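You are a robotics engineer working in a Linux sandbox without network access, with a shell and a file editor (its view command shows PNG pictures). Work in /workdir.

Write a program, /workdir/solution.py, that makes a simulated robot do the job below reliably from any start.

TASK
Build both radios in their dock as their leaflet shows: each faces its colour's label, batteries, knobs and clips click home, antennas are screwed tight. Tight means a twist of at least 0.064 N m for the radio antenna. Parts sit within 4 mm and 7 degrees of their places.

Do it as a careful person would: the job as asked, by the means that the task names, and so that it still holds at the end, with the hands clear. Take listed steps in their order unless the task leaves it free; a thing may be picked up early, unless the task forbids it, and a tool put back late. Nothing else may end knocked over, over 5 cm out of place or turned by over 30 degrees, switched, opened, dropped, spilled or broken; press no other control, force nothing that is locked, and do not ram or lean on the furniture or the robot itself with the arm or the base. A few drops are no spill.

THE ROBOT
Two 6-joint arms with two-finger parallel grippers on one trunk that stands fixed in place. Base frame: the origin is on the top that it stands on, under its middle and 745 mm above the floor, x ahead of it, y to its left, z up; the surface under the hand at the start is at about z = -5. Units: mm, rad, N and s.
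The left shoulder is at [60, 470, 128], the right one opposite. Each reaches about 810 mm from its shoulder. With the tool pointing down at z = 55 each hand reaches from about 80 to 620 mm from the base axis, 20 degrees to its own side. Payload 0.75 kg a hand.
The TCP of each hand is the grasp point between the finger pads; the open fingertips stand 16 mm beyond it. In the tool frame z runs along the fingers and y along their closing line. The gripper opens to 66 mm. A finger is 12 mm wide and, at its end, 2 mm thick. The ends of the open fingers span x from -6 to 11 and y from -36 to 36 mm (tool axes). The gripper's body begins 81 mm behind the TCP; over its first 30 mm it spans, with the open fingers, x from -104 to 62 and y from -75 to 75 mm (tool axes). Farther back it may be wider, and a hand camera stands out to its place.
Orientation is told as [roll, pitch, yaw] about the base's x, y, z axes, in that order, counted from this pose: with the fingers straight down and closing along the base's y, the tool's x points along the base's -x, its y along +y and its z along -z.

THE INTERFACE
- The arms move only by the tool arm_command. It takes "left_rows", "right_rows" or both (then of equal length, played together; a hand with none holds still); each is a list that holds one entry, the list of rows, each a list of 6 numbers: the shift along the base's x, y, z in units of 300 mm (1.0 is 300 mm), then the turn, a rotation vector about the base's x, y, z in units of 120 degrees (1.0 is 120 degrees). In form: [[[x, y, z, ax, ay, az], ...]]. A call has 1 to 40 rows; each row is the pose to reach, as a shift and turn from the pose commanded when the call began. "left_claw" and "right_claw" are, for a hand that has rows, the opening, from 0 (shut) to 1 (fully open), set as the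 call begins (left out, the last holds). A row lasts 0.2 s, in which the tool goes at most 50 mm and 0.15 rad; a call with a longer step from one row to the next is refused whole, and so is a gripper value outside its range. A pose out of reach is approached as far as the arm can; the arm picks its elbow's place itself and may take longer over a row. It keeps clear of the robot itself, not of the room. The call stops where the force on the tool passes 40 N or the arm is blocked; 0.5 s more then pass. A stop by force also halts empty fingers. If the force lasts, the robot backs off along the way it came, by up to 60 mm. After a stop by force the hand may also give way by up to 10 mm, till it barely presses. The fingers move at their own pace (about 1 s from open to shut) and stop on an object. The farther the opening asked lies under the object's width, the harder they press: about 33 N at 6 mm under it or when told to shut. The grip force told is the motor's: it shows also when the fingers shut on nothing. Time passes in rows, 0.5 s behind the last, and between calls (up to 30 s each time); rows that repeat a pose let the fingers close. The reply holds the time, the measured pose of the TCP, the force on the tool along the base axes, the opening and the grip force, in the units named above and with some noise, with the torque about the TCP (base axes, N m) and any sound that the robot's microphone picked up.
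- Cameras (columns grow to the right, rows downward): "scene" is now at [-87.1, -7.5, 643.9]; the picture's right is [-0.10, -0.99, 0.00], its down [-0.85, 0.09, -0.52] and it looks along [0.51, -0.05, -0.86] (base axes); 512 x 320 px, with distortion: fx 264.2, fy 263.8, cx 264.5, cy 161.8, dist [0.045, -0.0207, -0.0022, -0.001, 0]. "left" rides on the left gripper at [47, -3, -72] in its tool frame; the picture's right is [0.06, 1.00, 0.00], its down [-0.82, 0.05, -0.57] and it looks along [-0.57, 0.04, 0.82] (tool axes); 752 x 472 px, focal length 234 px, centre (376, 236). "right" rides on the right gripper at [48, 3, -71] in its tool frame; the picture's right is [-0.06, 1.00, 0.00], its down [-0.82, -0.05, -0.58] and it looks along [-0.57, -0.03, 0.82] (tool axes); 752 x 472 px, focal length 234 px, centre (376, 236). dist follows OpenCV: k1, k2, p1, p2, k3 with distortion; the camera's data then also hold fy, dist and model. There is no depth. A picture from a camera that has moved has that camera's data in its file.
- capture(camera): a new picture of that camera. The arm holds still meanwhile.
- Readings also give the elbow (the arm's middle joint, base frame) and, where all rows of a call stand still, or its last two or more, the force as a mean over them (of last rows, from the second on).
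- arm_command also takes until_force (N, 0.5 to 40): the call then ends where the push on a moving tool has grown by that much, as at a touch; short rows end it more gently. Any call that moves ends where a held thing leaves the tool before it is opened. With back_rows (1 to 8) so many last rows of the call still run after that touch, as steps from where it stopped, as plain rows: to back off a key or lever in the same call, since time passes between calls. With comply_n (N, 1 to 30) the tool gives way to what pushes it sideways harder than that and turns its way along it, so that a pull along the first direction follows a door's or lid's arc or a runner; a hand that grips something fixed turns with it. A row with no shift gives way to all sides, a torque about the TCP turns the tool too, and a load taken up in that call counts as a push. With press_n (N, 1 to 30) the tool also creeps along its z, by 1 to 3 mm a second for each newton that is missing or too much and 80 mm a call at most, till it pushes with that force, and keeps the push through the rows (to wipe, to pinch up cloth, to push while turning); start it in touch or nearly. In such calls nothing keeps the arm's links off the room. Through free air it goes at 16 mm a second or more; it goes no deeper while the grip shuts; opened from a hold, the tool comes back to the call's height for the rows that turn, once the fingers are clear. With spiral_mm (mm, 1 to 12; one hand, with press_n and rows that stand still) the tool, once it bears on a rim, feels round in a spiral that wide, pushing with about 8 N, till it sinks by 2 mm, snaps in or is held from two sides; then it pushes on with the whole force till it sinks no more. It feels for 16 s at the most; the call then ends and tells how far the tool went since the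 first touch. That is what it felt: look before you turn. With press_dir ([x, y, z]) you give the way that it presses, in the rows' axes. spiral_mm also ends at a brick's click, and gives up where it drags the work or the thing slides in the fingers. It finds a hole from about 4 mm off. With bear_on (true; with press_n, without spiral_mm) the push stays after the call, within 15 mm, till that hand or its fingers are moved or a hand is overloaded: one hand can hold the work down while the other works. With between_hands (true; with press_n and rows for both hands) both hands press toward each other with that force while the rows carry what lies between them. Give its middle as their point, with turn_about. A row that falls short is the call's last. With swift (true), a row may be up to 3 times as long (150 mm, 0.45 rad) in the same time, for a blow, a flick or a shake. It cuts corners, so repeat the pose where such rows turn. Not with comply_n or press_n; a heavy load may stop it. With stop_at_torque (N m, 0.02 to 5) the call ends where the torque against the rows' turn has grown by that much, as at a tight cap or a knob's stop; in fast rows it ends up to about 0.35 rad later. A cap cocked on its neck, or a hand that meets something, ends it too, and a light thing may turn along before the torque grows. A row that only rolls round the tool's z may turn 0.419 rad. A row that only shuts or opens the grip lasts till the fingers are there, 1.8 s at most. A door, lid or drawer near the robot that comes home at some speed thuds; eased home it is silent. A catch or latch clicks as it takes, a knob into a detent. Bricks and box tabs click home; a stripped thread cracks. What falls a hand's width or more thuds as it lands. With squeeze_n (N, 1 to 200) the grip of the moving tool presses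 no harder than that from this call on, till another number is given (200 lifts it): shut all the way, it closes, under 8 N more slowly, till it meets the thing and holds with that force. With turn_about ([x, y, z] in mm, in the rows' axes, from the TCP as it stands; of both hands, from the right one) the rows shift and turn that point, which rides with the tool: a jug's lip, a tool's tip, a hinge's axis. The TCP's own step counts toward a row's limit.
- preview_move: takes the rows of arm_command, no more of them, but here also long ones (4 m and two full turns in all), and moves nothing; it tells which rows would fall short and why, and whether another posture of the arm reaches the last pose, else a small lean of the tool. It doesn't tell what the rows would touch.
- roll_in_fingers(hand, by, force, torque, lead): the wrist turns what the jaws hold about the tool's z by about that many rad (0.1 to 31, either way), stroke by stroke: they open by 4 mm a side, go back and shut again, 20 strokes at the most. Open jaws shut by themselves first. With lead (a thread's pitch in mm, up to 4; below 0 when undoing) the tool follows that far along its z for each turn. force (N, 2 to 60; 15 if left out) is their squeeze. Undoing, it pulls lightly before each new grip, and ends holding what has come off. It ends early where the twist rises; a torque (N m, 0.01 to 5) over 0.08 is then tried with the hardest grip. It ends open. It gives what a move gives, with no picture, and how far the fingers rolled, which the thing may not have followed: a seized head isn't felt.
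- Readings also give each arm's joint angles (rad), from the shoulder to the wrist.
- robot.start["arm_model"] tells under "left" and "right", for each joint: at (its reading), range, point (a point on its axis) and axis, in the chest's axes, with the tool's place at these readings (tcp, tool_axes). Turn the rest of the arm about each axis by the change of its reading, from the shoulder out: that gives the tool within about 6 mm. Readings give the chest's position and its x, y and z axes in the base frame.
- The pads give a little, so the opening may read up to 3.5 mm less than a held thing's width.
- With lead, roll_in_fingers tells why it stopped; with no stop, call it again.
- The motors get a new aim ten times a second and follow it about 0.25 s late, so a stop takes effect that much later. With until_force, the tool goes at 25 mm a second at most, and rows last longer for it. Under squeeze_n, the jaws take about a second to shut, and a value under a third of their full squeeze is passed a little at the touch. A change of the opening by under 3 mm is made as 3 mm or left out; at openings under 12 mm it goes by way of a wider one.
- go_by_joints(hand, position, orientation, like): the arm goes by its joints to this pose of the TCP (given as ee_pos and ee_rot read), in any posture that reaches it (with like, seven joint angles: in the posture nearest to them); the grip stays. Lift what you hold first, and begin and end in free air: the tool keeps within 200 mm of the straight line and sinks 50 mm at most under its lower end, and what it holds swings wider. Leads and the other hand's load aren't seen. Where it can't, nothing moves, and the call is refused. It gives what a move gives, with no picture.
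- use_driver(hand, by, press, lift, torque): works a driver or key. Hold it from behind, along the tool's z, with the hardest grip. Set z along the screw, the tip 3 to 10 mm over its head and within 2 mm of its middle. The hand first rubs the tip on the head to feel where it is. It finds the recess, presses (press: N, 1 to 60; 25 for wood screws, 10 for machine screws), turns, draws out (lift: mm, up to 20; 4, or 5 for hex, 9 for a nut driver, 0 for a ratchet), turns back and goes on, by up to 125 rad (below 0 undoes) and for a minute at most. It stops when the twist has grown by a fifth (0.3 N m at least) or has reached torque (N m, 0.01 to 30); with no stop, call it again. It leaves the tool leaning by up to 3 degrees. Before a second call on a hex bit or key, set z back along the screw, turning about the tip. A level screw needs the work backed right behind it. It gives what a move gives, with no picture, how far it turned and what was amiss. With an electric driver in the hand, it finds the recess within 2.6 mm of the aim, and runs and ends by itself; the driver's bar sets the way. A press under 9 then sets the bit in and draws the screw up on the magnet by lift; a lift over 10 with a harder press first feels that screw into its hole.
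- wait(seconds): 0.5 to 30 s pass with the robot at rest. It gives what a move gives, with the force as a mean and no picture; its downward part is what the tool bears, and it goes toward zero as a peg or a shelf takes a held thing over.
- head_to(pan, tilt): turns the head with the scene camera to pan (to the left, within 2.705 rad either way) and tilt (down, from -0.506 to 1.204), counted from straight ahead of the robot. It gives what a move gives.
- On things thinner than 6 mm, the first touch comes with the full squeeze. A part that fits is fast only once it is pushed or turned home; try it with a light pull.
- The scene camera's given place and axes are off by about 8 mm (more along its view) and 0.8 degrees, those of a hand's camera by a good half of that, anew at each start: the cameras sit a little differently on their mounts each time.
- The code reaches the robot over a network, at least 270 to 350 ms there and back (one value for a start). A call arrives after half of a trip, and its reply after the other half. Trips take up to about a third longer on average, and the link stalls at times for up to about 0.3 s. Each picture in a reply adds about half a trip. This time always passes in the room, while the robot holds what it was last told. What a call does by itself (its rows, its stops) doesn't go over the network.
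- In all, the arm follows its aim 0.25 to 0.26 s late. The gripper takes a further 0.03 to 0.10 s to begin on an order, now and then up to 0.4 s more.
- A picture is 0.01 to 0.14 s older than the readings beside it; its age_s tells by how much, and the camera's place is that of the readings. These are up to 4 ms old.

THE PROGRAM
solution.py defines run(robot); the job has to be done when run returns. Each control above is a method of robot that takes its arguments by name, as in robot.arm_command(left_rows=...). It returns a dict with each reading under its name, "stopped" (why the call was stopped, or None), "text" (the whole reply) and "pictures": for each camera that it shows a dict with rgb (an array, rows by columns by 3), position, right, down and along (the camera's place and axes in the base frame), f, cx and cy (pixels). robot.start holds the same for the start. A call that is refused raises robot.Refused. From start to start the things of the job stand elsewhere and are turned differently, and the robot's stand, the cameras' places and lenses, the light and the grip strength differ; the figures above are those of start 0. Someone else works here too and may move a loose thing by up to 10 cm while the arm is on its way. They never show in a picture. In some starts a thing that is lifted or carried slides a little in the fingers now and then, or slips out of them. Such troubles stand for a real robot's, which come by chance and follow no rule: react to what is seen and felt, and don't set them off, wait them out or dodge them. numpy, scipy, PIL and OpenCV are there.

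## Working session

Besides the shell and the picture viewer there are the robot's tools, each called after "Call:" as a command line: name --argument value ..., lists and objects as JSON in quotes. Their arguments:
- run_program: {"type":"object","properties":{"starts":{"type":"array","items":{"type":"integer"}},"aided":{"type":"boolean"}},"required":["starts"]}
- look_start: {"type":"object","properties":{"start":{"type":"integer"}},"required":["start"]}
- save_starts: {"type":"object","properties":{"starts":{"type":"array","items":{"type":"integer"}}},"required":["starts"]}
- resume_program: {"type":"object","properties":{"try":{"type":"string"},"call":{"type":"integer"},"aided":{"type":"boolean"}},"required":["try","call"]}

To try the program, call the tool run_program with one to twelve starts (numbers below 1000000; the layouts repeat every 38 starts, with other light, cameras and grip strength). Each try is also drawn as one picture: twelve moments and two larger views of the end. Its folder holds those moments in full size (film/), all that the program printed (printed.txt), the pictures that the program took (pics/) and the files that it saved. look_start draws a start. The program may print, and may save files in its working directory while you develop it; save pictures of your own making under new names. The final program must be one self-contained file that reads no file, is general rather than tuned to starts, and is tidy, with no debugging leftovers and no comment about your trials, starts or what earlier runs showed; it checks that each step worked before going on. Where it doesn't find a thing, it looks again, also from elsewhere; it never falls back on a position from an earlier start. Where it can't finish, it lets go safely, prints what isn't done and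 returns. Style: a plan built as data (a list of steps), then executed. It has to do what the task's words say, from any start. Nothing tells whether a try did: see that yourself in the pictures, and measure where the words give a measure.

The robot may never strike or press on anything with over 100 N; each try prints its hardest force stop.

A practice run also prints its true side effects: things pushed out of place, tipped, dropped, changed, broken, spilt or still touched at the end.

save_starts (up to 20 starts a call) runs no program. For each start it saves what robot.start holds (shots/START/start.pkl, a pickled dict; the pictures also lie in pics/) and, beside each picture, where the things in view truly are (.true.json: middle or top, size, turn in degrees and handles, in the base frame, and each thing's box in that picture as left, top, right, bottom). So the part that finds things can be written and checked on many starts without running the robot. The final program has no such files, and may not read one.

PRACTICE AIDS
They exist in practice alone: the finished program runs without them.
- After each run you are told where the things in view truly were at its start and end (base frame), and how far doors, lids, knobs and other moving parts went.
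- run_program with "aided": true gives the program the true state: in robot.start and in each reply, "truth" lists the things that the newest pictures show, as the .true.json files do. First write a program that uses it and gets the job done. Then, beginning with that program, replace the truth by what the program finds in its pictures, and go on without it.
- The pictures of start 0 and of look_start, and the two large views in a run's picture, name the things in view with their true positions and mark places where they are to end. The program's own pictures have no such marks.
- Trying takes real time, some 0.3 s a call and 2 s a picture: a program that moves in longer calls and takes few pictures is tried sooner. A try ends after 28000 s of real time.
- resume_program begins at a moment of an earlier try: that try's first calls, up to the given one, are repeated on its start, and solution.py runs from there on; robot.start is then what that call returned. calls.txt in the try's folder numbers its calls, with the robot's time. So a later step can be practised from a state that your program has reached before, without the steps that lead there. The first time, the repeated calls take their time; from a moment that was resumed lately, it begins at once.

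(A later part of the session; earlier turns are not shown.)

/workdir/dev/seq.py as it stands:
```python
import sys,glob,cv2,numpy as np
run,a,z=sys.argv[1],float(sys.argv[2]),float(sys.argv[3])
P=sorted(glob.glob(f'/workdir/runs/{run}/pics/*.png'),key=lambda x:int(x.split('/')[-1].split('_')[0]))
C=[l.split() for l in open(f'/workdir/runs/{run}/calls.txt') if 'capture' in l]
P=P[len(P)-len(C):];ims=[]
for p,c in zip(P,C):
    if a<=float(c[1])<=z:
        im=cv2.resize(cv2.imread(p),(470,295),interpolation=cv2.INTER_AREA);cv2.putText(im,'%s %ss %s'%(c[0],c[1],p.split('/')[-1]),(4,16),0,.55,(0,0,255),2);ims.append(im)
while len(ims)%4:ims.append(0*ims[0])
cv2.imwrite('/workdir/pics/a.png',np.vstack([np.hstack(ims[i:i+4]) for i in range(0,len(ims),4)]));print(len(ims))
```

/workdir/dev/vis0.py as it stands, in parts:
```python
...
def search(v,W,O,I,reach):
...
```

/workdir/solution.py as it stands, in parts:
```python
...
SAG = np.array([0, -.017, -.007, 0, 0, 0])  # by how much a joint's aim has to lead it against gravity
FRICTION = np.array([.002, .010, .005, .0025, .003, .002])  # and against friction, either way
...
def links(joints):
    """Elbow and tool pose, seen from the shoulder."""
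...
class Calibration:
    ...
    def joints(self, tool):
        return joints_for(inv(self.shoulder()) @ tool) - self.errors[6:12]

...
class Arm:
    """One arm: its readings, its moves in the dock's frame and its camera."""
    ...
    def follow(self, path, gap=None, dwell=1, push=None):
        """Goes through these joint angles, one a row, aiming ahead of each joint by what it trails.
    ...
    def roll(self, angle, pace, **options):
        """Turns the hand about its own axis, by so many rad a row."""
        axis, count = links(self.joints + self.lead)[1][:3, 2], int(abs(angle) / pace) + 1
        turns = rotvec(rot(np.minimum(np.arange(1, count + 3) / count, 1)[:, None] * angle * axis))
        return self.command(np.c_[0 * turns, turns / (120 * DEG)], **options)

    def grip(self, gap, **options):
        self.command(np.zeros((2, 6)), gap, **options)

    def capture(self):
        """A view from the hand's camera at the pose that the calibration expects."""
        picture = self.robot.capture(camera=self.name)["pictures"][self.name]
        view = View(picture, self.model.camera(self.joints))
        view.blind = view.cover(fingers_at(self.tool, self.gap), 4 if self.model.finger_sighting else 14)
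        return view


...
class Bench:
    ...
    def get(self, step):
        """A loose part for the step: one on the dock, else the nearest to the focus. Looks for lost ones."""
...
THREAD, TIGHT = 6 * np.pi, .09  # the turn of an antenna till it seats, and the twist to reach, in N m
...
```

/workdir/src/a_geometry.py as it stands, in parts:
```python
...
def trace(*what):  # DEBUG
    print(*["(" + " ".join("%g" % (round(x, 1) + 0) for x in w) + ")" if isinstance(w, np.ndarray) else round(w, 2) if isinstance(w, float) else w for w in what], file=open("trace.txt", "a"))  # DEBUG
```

View /workdir/pics/a.png

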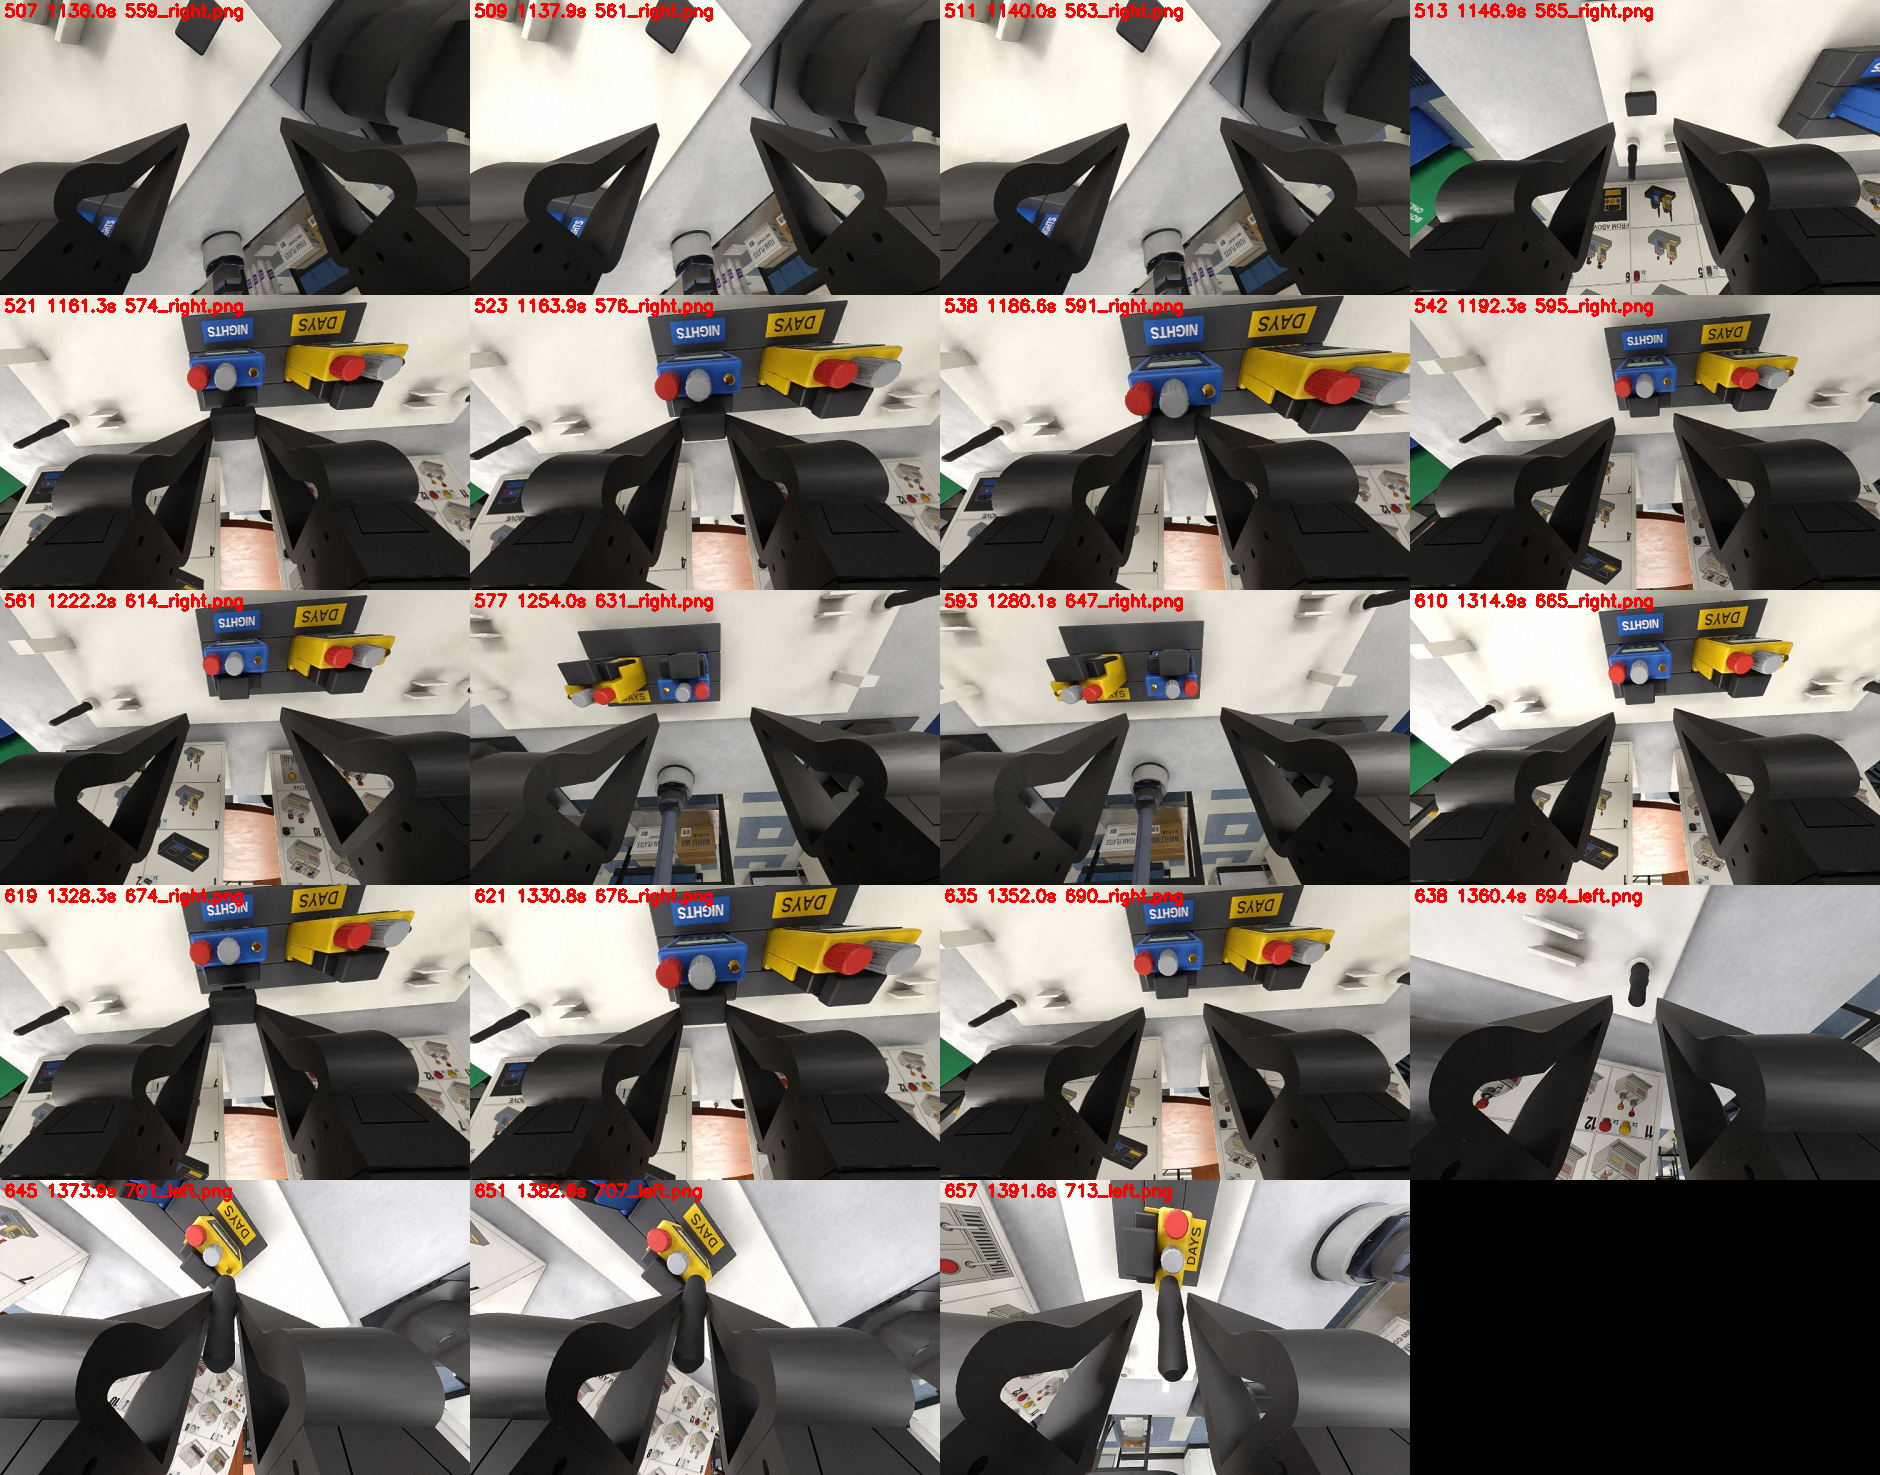

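```bash
cd /workdir && python - <<'EOF'
import glob,re,numpy as np
rows=[]
for f in sorted(glob.glob('runs/0[34]*/trace.txt')):
    if int(f[5:8])<33:continue
    cur=[]
    for l in open(f):
        if '==' in l or '!' in l:
            if cur:rows.append((f[5:-10],cur,'!' in l));cur=[]
        m=re.search(r'stroke.*\[(.*?)\] \[(.*?)\]',l)
        if m:cur.append(float(m.group(2).split()[2]))
    if cur:rows.append((f[5:-10],cur,False))
print(len(rows))
for k in range(4):
    z=np.array([r[1][k] for r in rows if len(r[1])>k]);print(k,np.percentile(z,[0,5,25,50,75,95,100]).round(1))
print([(r[0],r[1]) for r in rows if r[2] or len(r[1])!=4])
EOF
grep -A22 "== antenna" runs/044_start66/trace.txt | head -40; ls runs/044_start66/*.pkl; ls runs/*/state10.pkl | wc -l; grep -n "^SAG\|^FRICTION\|^STIFFNESS" src/*.py
```

```text
0
== antenna -1 left 1.14 last (0 0 1) lean [1, 1] (15, 27, 0.0) 
  #485 antenna 0.84 true (-345.6 69.7 0) err (0.1 0.3 -0.7) tilt 0/1
  confirm 0.95 47.36 
  gripped 13.4 (0 0 -1 -0.1 0 0)
  #495 antenna 0.84 moved (0 -0.1 -1.2 -0.2 -0.8 0) true (-69.4 -11.3 163) err (0.5 1.1 -0.6) tilt 1/1
  #495 yellow body 0.77 true (-52.1 -0.6 20.5) err (-0.3 1 -0.4) tilt 0/1
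  post at (-5.7 -0.7 7.6)
  #500 antenna 0.87 moved (0 0 -0.1 0 -0.1 0) true (-70.2 -9.9 146) err (1 0.6 -0.2) tilt 1/1
  #500 yellow body 0.77 true (-52.2 -0.5 20.5) err (-0.4 1.2 -0.4) tilt 0/1
  entered (1 0.6 -1.6) (1.2 -3.1 10.1)
  entered (1.5 -0.2 -2.2) (0.1 -2.3 15.5)
  entered (1.3 -0.3 -1.8) (1.4 -4.8 8.8)
  entered (1.5 -0.4 -1.9) (1.5 -4.7 10.3)
  entered (0 0.2 -1.8) (1.1 -4.1 11.5)
  entered (0.9 0 -1.9) (-0.4 -2 15.8)
  #511 antenna 0.88 moved (0 0 -0.5 -0.2 -0.7 0) true (-70.5 -8.8 145) err (1.3 0.8 -0.1) tilt 2/2
  #511 yellow body 0.77 true (-52.3 0.2 20.5) err (-0.1 1.2 -0.4) tilt 0/2
  entered (1.7 0.5 -1.4) (1.6 -3.8 10.8)
  entered (0.5 0 -6) (3.1 -6.4 4.6)
  lowered (-0.6 0 2.9 -0.1 -0.1 0.2) (-0.9 4.3 4.9) 5.14
  stroke 5.08 twist 0.091 (-1.1 2.7 -0.6) (-0.3 0.4 1.5) 13.8
  twists (4.3 4.1 1.8)
  stroke 10.17 twist 0.064 (2.2 -5.9 2) (-0.7 2.3 -1.6) 13.8
--
== antenna 1 right 1.13 last (0 0 1) lean [0, 1] (15, 27, 0.0) 
  #555 antenna 0.87 true (345.5 70.3 0) err (0 0 -0.4) tilt 0/0
  confirm 0.93 41.35 
  gripped 13.4 (0.3 0 -1 -0.1 -0.6 0)
  #563 antenna 0.90 moved (0 0 0.8 0 -3.2 0) true (30.5 -11.7 165) err (-0.7 -0.3 -1.4) tilt 2/2
  #563 blue body 0.68 true (49.2 -0.2 20.5) err (0.1 0.6 -0.4) tilt 0/1
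  post at (-5.4 0.2 7.5)
  #569 antenna 0.90 moved (0.1 0 -0.2 0 -0.1 0) true (29.7 -10.7 145) err (-0.1 0.2 -0.9) tilt 1/1
  #569 blue body 0.70 true (49.1 0 20.5) err (0.1 0.3 -0.5) tilt 0/1
  entered (-0.2 0.1 -5.9) (3.4 8.1 3)
  lowered (-0.5 -0.4 2.6 0.2 0.2 0.1) (3 8.1 5.2) 5.12
  stroke 5.07 twist 0.040 (-0.4 -2.6 0.3) (1.6 0.5 -1.7) 13.8
  stroke 10.17 twist 0.007 (-1.6 -4.3 -0.8) (1.3 -0.8 -0.5) 13.8
  stroke 15.27 twist 0.025 (-2.6 -7.3 0.4) (1.6 -0.4 -0.2) 13.8
  [598 arm_command] stopped in row 17 (right hand): the torque grew by the amount asked; the commanded pose is now the measured one
  stroke 18.86 twist -0.074 (0.2 -0.3 0.6) (0.3 -0.1 1.5) 13.8
runs/044_start66/state11.pkl
0
src/d_arm.py:10:SAG = np.array([0, -.017, -.007, 0, 0, 0])  # by how much a joint's aim has to lead it against gravity
src/d_arm.py:11:FRICTION = np.array([.002, .010, .005, .0025, .003, .002])  # and against friction, either way
src/d_arm.py:12:STIFFNESS = np.array([43, 265, 227, 10, 37, 10]) * 1000.0  # N mm per radTraceback (most recent call last):
  File "<stdin>", line 14, in <module>
    return _quantile_unchecked(
        a, q, axis, out, overwrite_input, method, keepdims, weights)
    return _ureduce(a,
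                    func=_quantile_ureduce_func,
    ...<5 lines>...
                    overwrite_input=overwrite_input,
                    method=method)
    r = func(a, **kwargs)
    result = _quantile(arr,
                       quantiles=q,
    ...<2 lines>...
                       out=out,
                       weights=wgt)
    slices_having_nans = np.isnan(arr[-1, ...])
                                  ~~~^^^^^^^^^
IndexError: index -1 is out of bounds for axis 0 with size 0
ls: cannot access 'runs/*/state10.pkl': No such file or directory
```

```bash
cd /workdir && cat > dev/t_stroke.py <<'EOF'
import glob,re,sys,numpy as np
rows=[]
for f in sorted(glob.glob('runs/*/trace.txt')):
    if not int(sys.argv[1])<=int(f[5:8])<=int(sys.argv[2]):continue
    cur=[]
    for l in open(f):
        if '==' in l or '!' in l:
            if cur:rows.append((f[5:-10],cur,'!' in l));cur=[]
        m=re.search(r'stroke.*\((.*?)\) \((.*?)\)',l)
        if m:cur.append(float(m.group(2).split()[2]))
    if cur:rows.append((f[5:-10],cur,False))
print(len(rows))
for k in range(4):
    z=np.array([r[1][k] for r in rows if len(r[1])>k]);print(k,np.percentile(z,[0,5,25,50,75,95,100]).round(1))
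print([(r[0],r[1]) for r in rows if r[2] or len(r[1])!=4])
EOF
python dev/t_stroke.py 30 50; ls runs/*/state11.pkl runs/*/log.pkls; grep "state11" runs/044*/trace.txt
```

```text
139
0 [-2.7 -1.7 -0.8  0.1  0.8  2.3  5. ]
1 [-3.2 -1.7 -0.7  0.4  1.2  3.1  6. ]
2 [-3.  -1.8 -0.7  0.1  1.2  3.2  5. ]
3 [-12.7  -1.7  -0.5   0.5   1.4   4.1   6.1]
[('030_start34', [0.2, -0.6, -0.3, 0.9, -0.8]), ('033_start16', [0.0, 0.7, 0.6, 0.8, -0.6]), ('033_start17', [1.9, 0.7, 1.7, 1.1, -0.5]), ('033_start26', [-0.4, -1.7, -1.1, 0.6, 3.2, -2.5]), ('034_start10', [-0.3, -0.7, -0.5, 4.3, 0.2]), ('034_start10', [0.8]), ('034_start10', [1.2, 1.8, -0.1, -12.7, 0.0]), ('034_start12', [-1.0, 0.9, -0.7, 4.1, -1.4]), ('034_start18', [0.6, 0.8, 0.1, 3.6, -1.0]), ('034_start21', [-0.8, 2.2, 2.6, 3.8, 0.7, 0.1]), ('034_start9', [-0.1, 3.5, 4.2, 3.2, -0.1]), ('035_start14', [-0.7, 2.2, 0.9, 2.1, -1.0]), ('035_start31', [0.8, -0.8, 3.2, 0.0, 1.8, -1.4, 0.2]), ('035_start35', [0.4, 4.9, 0.9, -0.8, 2.0]), ('036_start25', [-1.1, -0.5, 0.2, 1.7, -0.3]), ('036_start37', [0.0, 0.9, -0.3, 1.4, 1.6]), ('037_start41', [0.8, 0.1, -0.1, -0.5, -1.0, -0.5]), ('037_start51', [2.5, 0.6, -0.6, -1.0, 1.1]), ('038_start44', [1.2, -0.6, 0.3, 1.8, 0.7, 2.1, 0.1, -0.8]), ('038_start45', [0.8, -0.1, 0.4, 0.4, 0.8, -0.4, -0.3]), ('038_start46', [-0.1, 1.1, 3.4, 1.3, 1.9, -0.9]), ('039_start50', [5.0]), ('040_start48', [-0.1, 0.0, -0.7, 1.1, 4.8, -0.2, 0.3]), ('040_start61', [0.4, 0.2, -0.3, -0.3, -0.1])]
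runs/035_start23/log.pkls
runs/035_start25/log.pkls
runs/043_start2319/state11.pkl
runs/044_start2316/state11.pkl
runs/044_start2319/state11.pkl
runs/044_start66/state11.pkl
runs/044_start67/state11.pkl
runs/044_start68/state11.pkl
runs/044_start69/state11.pkl
runs/044_start70/state11.pkl
runs/044_start71/state11.pkl
runs/045_start2316/log.pkls
runs/044_start2316/trace.txt:saved state11.pkl at call 569
runs/044_start2319/trace.txt:saved state11.pkl at call 587
runs/044_start66/trace.txt:saved state11.pkl at call 552
runs/044_start67/trace.txt:saved state11.pkl at call 573
runs/044_start68/trace.txt:saved state11.pkl at call 597
runs/044_start69/trace.txt:saved state11.pkl at call 503
runs/044_start70/trace.txt:saved state11.pkl at call 564
runs/044_start71/trace.txt:saved state11.pkl at call 503
```

```bash
cd /workdir && cat > dev/x_stroke.py <<'EOF'


def run(robot):
    robot.start = {**robot.wait(seconds=.5), "pictures": robot.capture(camera="left")["pictures"]}
    arm = Arm(robot, -1)
    arm.lead = SAG - FRICTION * (0, 0, 1, 0, 0, 0)
    def tell(what):
        T = [t for t in robot.capture(camera="left").get("truth", []) if "antenna" in t["name"] and t["centre"][1] > -200]
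        print(what, (arm.shoulder @ links(arm.joints)[1])[:3, 3].round(1), arm.force, round(arm.twist, 3), [(t["centre"], t["yaw"]) for t in T])
    for k in range(2):
        arm.grip(0, squeeze_n=24)
        tell("gripped")
        if PUSH and not k:
            arm.follow([arm.joints] * 2, push=PUSH)
            tell("pushed")
        arm.roll(5.1, .25, stop_at_torque=TIGHT)
        tell("rolled")
        arm.grip(28)
        arm.roll(-2.75 - arm.joints[5], .35)
        tell("back")
EOF
(cat dev/final_047.py.txt dev/x_stroke.py; echo "PUSH = 0") > solution.py
```

```text
(no output)
```

Call:
resume_program --try "049_start3442" --call 497 --aided true

```text
start 3442: the program ran to its end; ended at 1157 s after 16 calls; force stops 0; side effects: none; picture: runs/052_start3442/film.png
truly, at the start (base frame, mm): yellow radio body middle [248.0, 118.0, 61.0], turned 85.0 degrees; blue radio body middle [267.0, -171.0, 61.0], turned 175.0 degrees; battery pack middle [217.0, 234.0, 10.0], turned 88.0 degrees; grey channel knob middle [466.0, 16.0, -1.0], turned 12.0 degrees; red volume knob middle [173.0, 278.0, -1.0], turned 93.0 degrees; belt clip middle [337.0, 156.0, 6.0], turned -109.0 degrees; radio antenna middle [369.0, 328.0, 45.0], turned -85.0 degrees; battery pack middle [278.0, -238.0, 10.0], turned -176.0 degrees; red volume knob middle [364.0, -267.0, 11.0], turned 63.0 degrees; belt clip middle [255.0, -395.0, 2.0], turned 70.0 degrees; radio antenna middle [423.0, -360.0, 45.0], turned -85.0 degrees; twin radio dock middle [326.0, -21.0, 23.0], turned -85.0 degrees; white parts board middle [336.0, -21.0, 28.0], turned -85.0 degrees; sauce pump leaflet middle [621.0, 228.0, 125.0], turned -85.0 degrees; radio leaflet middle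 [661.0, -268.0, 125.0], turned -86.0 degrees
truly, at the end (base frame, mm): yellow radio body middle [321.0, 30.0, 81.0], turned -86.0 degrees; blue radio body middle [329.0, -72.0, 81.0], turned -86.0 degrees; battery pack middle [333.0, 30.0, 87.0], turned -85.0 degrees; grey channel knob middle [312.0, 28.0, 144.0], turned 162.0 degrees; red volume knob middle [314.0, 9.0, 141.0], turned 149.0 degrees; belt clip middle [334.0, 31.0, 106.0], turned -85.0 degrees; radio antenna middle [311.0, 48.0, 176.0], turned 84.0 degrees; battery pack middle [339.0, -71.0, 88.0], turned -86.0 degrees; grey channel knob middle [320.0, -74.0, 144.0], turned -58.0 degrees; red volume knob middle [322.0, -92.0, 141.0], turned -88.0 degrees; belt clip middle [342.0, -71.0, 106.0], turned -86.0 degrees; radio antenna middle [423.0, -360.0, 45.0], turned -85.0 degrees; twin radio dock middle [326.0, -21.0, 23.0], turned -86.0 degrees; white parts board middle [336.0, -21.0, 28.0], turned -85.0 degrees; sauce pump leaflet middle [621.0, 228.0, 125.0], turned -85.0 degrees
gripped [313.1  50.3 179.5] [ 0.4 -1.1  0. ] -0.042 [([312.0, 48.0, 178.0], -54.0)]
rolled [314.1  50.2 180.6] [ 3.8 -6.2  0.6] -0.001 [([313.0, 47.0, 179.0], 15.0)]
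back [312.6  50.8 178.9] [-0.2 -0.6 -2. ] -0.022 [([311.0, 48.0, 177.0], 15.0)]
gripped [312.5  50.5 178.9] [ 0.4 -1.5  0.4] 0.012 [([311.0, 48.0, 177.0], 15.0)]
rolled [313.9  49.5 182.8] [ 0.   1.  -3.2] 0.032 [([312.0, 46.0, 181.0], 84.0)]
back [313.   50.8 178.3] [-0.2  0.8 -2.3] 0.011 [([311.0, 48.0, 176.0], 84.0)]
```

```bash
cd /workdir && (cat dev/final_047.py.txt dev/x_stroke.py; echo "PUSH = 5") > solution.py
```

```text
(no output)
```

Call:
resume_program --try "049_start3442" --call 497 --aided true

```text
start 3442: the program ran to its end; ended at 1159 s after 18 calls; force stops 0; side effects: none; picture: runs/053_start3442/film.png
truly, at the start (base frame, mm): yellow radio body middle [248.0, 118.0, 61.0], turned 85.0 degrees; blue radio body middle [267.0, -171.0, 61.0], turned 175.0 degrees; battery pack middle [217.0, 234.0, 10.0], turned 88.0 degrees; grey channel knob middle [466.0, 16.0, -1.0], turned 12.0 degrees; red volume knob middle [173.0, 278.0, -1.0], turned 93.0 degrees; belt clip middle [337.0, 156.0, 6.0], turned -109.0 degrees; radio antenna middle [369.0, 328.0, 45.0], turned -85.0 degrees; battery pack middle [278.0, -238.0, 10.0], turned -176.0 degrees; red volume knob middle [364.0, -267.0, 11.0], turned 63.0 degrees; belt clip middle [255.0, -395.0, 2.0], turned 70.0 degrees; radio antenna middle [423.0, -360.0, 45.0], turned -85.0 degrees; twin radio dock middle [326.0, -21.0, 23.0], turned -85.0 degrees; white parts board middle [336.0, -21.0, 28.0], turned -85.0 degrees; sauce pump leaflet middle [621.0, 228.0, 125.0], turned -85.0 degrees; radio leaflet middle [661.0, -268.0, 125.0], turned -86.0 degrees
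truly, at the end (base frame, mm): yellow radio body middle [321.0, 29.0, 81.0], turned -86.0 degrees; blue radio body middle [329.0, -72.0, 81.0], turned -86.0 degrees; battery pack middle [333.0, 30.0, 87.0], turned -86.0 degrees; grey channel knob middle [313.0, 28.0, 144.0], turned 162.0 degrees; red volume knob middle [314.0, 9.0, 141.0], turned 149.0 degrees; belt clip middle [335.0, 30.0, 106.0], turned -86.0 degrees; radio antenna middle [311.0, 48.0, 176.0], turned 79.0 degrees; battery pack middle [339.0, -72.0, 88.0], turned -86.0 degrees; grey channel knob middle [320.0, -74.0, 144.0], turned -58.0 degrees; red volume knob middle [322.0, -92.0, 141.0], turned -88.0 degrees; belt clip middle [342.0, -71.0, 106.0], turned -86.0 degrees; radio antenna middle [423.0, -360.0, 45.0], turned -85.0 degrees; twin radio dock middle [326.0, -21.0, 23.0], turned -86.0 degrees; white parts board middle [336.0, -21.0, 28.0], turned -85.0 degrees; sauce pump leaflet middle [621.0, 228.0, 125.0], turned -85.0 degrees
gripped [313.1  50.3 179.5] [ 0.4 -1.1  0. ] -0.042 [([312.0, 48.0, 178.0], -54.0)]
pushed [312.7  50.1 179.3] [ 1.5 -2.9  6.1] 0.013 [([311.0, 47.0, 178.0], -54.0)]
rolled [313.   50.3 178.4] [-1.1  1.6  0.9] 0.024 [([311.0, 47.0, 177.0], 14.0)]
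back [311.5  50.6 177.4] [ 0.8 -1.4  1.7] -0.027 [([311.0, 48.0, 177.0], 14.0)]
gripped [311.7  50.9 177.7] [ 1.9 -2.7  1.7] -0.021 [([310.0, 47.0, 177.0], 14.0)]
rolled [312.9  50.  177.3] [ 3.3 -5.7  5.2] 0.045 [([312.0, 46.0, 177.0], 80.0)]
back [311.7  49.6 175.3] [ 0.4 -1.2  0.1] -0.031 [([311.0, 48.0, 176.0], 79.0)]
```

```bash
cd /workdir && cp dev/final_047.py.txt solution.py
```

```text
(no output)
```

```bash
cd /workdir && python dev/seq.py 049_start4596 1250 1500; awk '$2>1250 && $2<1500' runs/049_start4596/calls.txt | awk '{printf "%s:%s%s ", $1,$2,($4=="capture"?"C":"")}'
```

```text
24
523:1250.4 524:1250.7C 525:1253.8 526:1254.1C 527:1256.5 528:1257.7 529:1259.2 530:1261.2 531:1262.7 532:1264.5 533:1266.4 534:1268.3 535:1269.7 536:1271.2 537:1273.4 538:1273.7C 539:1281.7 540:1285.5 541:1286.0C 542:1295.1 543:1295.5C 544:1304.6 545:1309.3 546:1309.6C 547:1325.4 548:1325.8C 549:1327.9 550:1329.7 551:1331.0 552:1334.2 553:1335.7 554:1336.9 555:1339.2 556:1348.2 557:1350.5 558:1350.8C 559:1354.8 560:1355.1C 561:1359.8 562:1360.1C 563:1369.5 564:1369.9C 565:1372.0 566:1373.2 567:1375.1 568:1376.3 569:1377.8 570:1379.4 571:1381.2 572:1384.5 573:1384.8C 574:1387.1 575:1389.0 576:1390.4 577:1391.8 578:1394.1 579:1403.1 580:1404.7 581:1405.0C 582:1414.1 583:1416.0 584:1416.3C 585:1421.5 586:1421.8C 587:1431.3 588:1431.6C 589:1433.8 590:1435.7 591:1437.3 592:1439.0 593:1440.8 594:1444.8 595:1445.1C 596:1447.4 597:1448.7 598:1450.5 599:1452.0 600:1453.4 601:1455.7 602:1462.9 603:1463.2C 604:1465.4 605:1467.3 606:1468.7 607:1470.4 608:1472.2 609:1475.7 610:1476.1C 611:1478.4 612:1478.7C 613:1480.5 614:1482.3 615:1484.0 616:1485.4 617:1487.3 618:1489.1 619:1491.0 620:1492.4 621:1494.7 622:1497.0 623:1497.3C 
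```

View /workdir/pics/a.png

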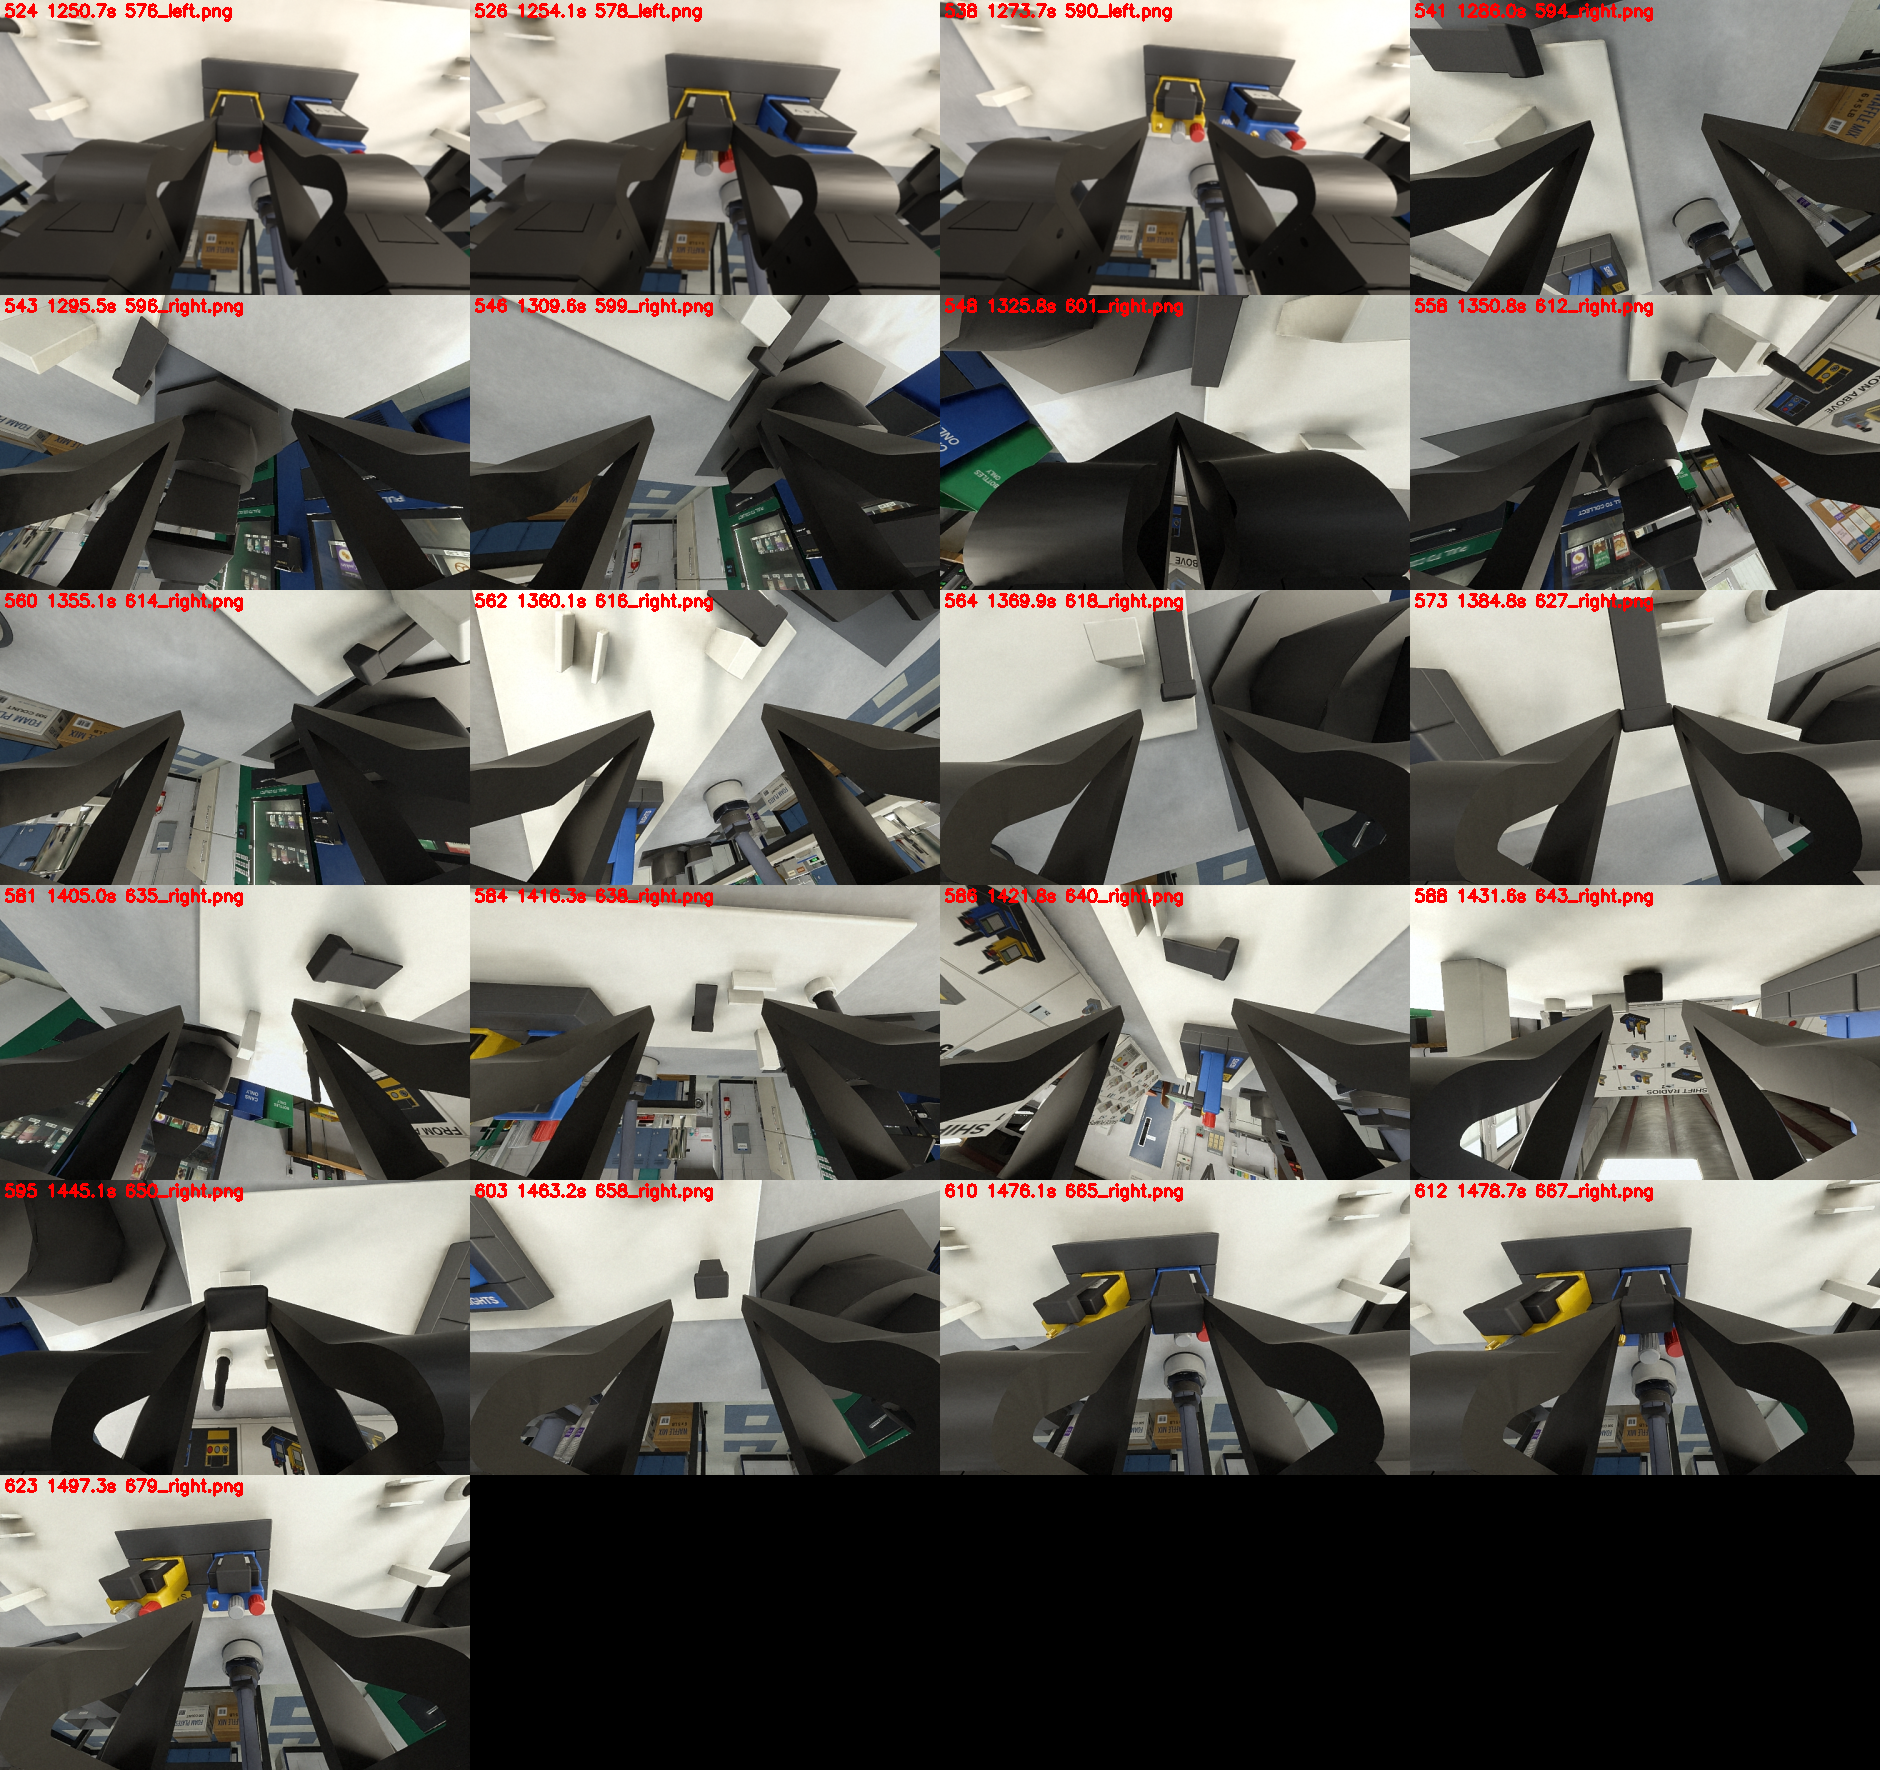

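```bash
cd /workdir && sed -i 's/(470,295)/(int(1880\/N),int(1180\/N))/; s/%4/%N/; s/i:i+4/i:i+N/; s/len(ims),4)/len(ims),N)/; 2a N=int(sys.argv[4]) if len(sys.argv)>4 else 4' dev/seq.py && python dev/seq.py 049_start4596 640 1100 7;  awk '$2>640 && $2<1100' runs/049_start4596/calls.txt | awk '{printf "%s:%s%s ", $1,$2,($4=="capture"?"C":"")}'
```

```text
35
239:641.4 240:642.8 241:644.3 242:645.7 243:647.1 244:649.4 245:658.4 246:661.6 247:662.0C 248:669.3 249:669.6C 250:674.5 251:674.9C 252:683.7 253:684.1C 254:686.3 255:687.5 256:689.4 257:691.1 258:692.7 259:694.6 260:700.5 261:700.8C 262:703.2 263:705.0 264:706.4 265:707.9 266:710.1 267:715.5 268:715.9C 269:718.0 270:719.2 271:721.1 272:722.4 273:724.3 274:726.0 275:727.8 276:730.9 277:731.3C 278:733.5 279:733.8C 280:735.4 281:736.6 282:738.5 283:740.2 284:743.0 285:744.9 286:746.7 287:748.6 288:750.0 289:751.5 290:753.7 291:754.1C 292:759.0 293:764.1 294:764.5C 295:773.6 296:775.0 297:775.4C 298:779.7 299:780.1C 300:786.9 301:787.3C 302:789.6 303:791.0 304:792.3 305:793.8 306:795.0 307:796.3 308:798.1 309:799.4 310:800.9 311:802.5 312:804.3 313:811.8 314:812.1C 315:814.5 316:816.4 317:818.0 318:819.5 319:821.7 320:830.8 321:831.2C 322:833.4 323:834.6 324:836.5 325:837.7 326:839.4 327:841.0 328:842.8 329:849.6 330:849.9C 331:852.1 332:853.9 333:855.4 334:856.9 335:859.1 336:868.0 337:868.3C 338:870.5 339:871.7 340:873.5 341:875.0 342:876.6 343:878.5 344:882.7 345:883.0C 346:885.4 347:885.7C 348:887.5 349:889.5 350:891.0 351:892.9 352:894.3 353:895.7 354:898.0 355:898.3C 356:903.7 357:908.6 358:908.9C 359:916.2 360:916.6C 361:920.3 362:920.6C 363:929.1 364:929.5C 365:931.6 366:932.9 367:934.9 368:936.4 369:938.0 370:939.9 371:943.8 372:944.1C 373:946.5 374:947.7 375:949.0 376:950.8 377:952.2 378:953.7 379:955.9 380:962.2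 381:962.5C 382:964.7 383:966.0 384:967.8 385:969.4 386:971.3 387:973.1 388:978.4 389:978.7C 390:981.0 391:982.2 392:984.1 393:985.5 394:987.8 395:990.1 396:999.2 397:999.5C 398:1001.7 399:1003.5 400:1005.2 401:1006.9 402:1008.7 403:1017.8 404:1019.6 405:1020.0C 406:1022.2 407:1022.5C 408:1024.1 409:1026.0 410:1027.4 411:1029.3 412:1030.8 413:1033.1 414:1035.3 415:1035.7C 416:1040.8 417:1045.3 418:1045.6C 419:1047.9 420:1049.1 421:1051.0 422:1052.4 423:1054.0 424:1055.9 425:1061.5 426:1061.9C 427:1064.2 428:1064.5C 429:1066.9 430:1068.2 431:1069.4 432:1070.7 433:1071.9 434:1073.8 435:1075.2 436:1076.5 437:1077.7 438:1079.8 439:1081.2 440:1083.1 441:1084.9 442:1086.8 443:1088.6 444:1090.1 445:1091.5 446:1093.8 447:1094.1C 448:1099.5 
```

View /workdir/pics/a.png

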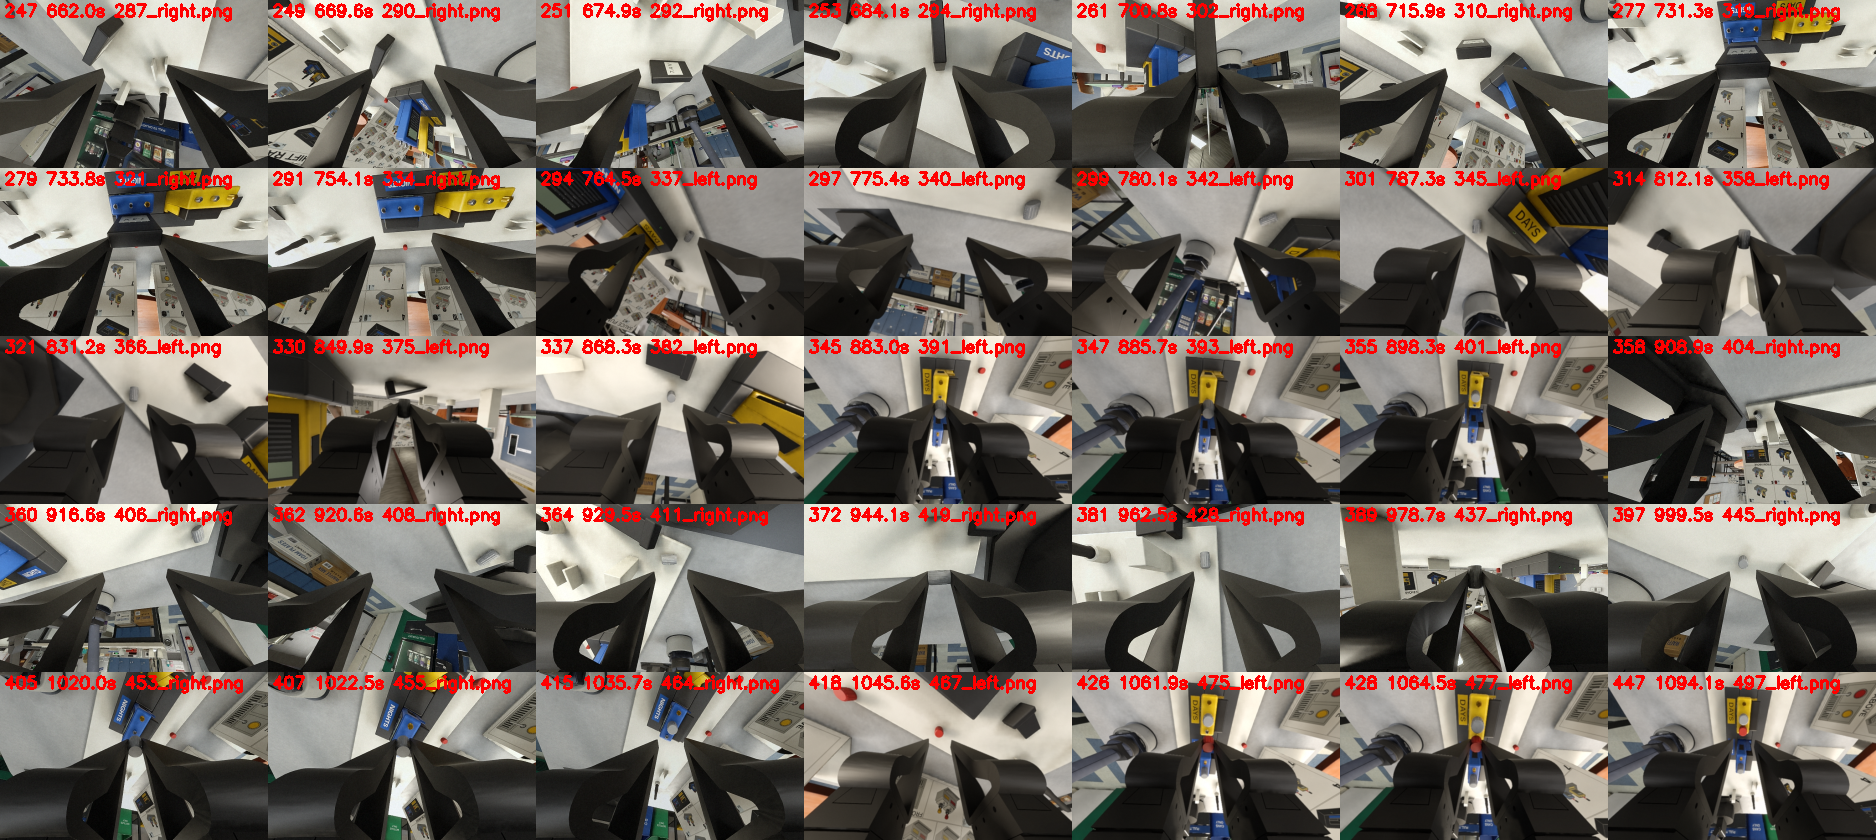

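```bash
cd /workdir && python dev/seq.py 049_start4596 440 662 6;  awk '$2>440 && $2<662' runs/049_start4596/calls.txt | awk '{printf "%s:%s%s ", $1,$2,($4=="capture"?"C":"")}'
```

```text
18
159:443.1 160:449.4 161:449.7C 162:452.1 163:453.3 164:455.2 165:456.8 166:458.5 167:460.3 168:465.4 169:465.8C 170:468.1 171:470.0 172:471.4 173:472.9 174:474.3 175:475.8 176:478.1 177:486.1 178:486.4C 179:488.6 180:489.8 181:491.9 182:493.8 183:495.5 184:497.3 185:500.7 186:502.1 187:504.2 188:506.4 189:513.8 190:514.1C 191:518.8 192:519.2C 193:526.3 194:526.6C 195:535.6 196:535.9C 197:540.0 198:540.3C 199:548.7 200:549.1C 201:553.2 202:553.5C 203:562.6 204:563.9 205:564.2C 206:574.4 207:574.7C 208:576.7 209:578.2 210:579.6 211:581.1 212:582.7 213:584.4 214:586.0 215:587.7 216:589.1 217:590.6 218:592.8 219:602.9 220:603.2C 221:605.7 222:607.0 223:608.4 224:609.6 225:611.1 226:612.3 227:614.2 228:615.4 229:616.9 230:618.6 231:620.4 232:629.5 233:632.3 234:632.7C 235:635.8 236:637.0 237:638.2 238:639.5 239:641.4 240:642.8 241:644.3 242:645.7 243:647.1 244:649.4 245:658.4 246:661.6 
```

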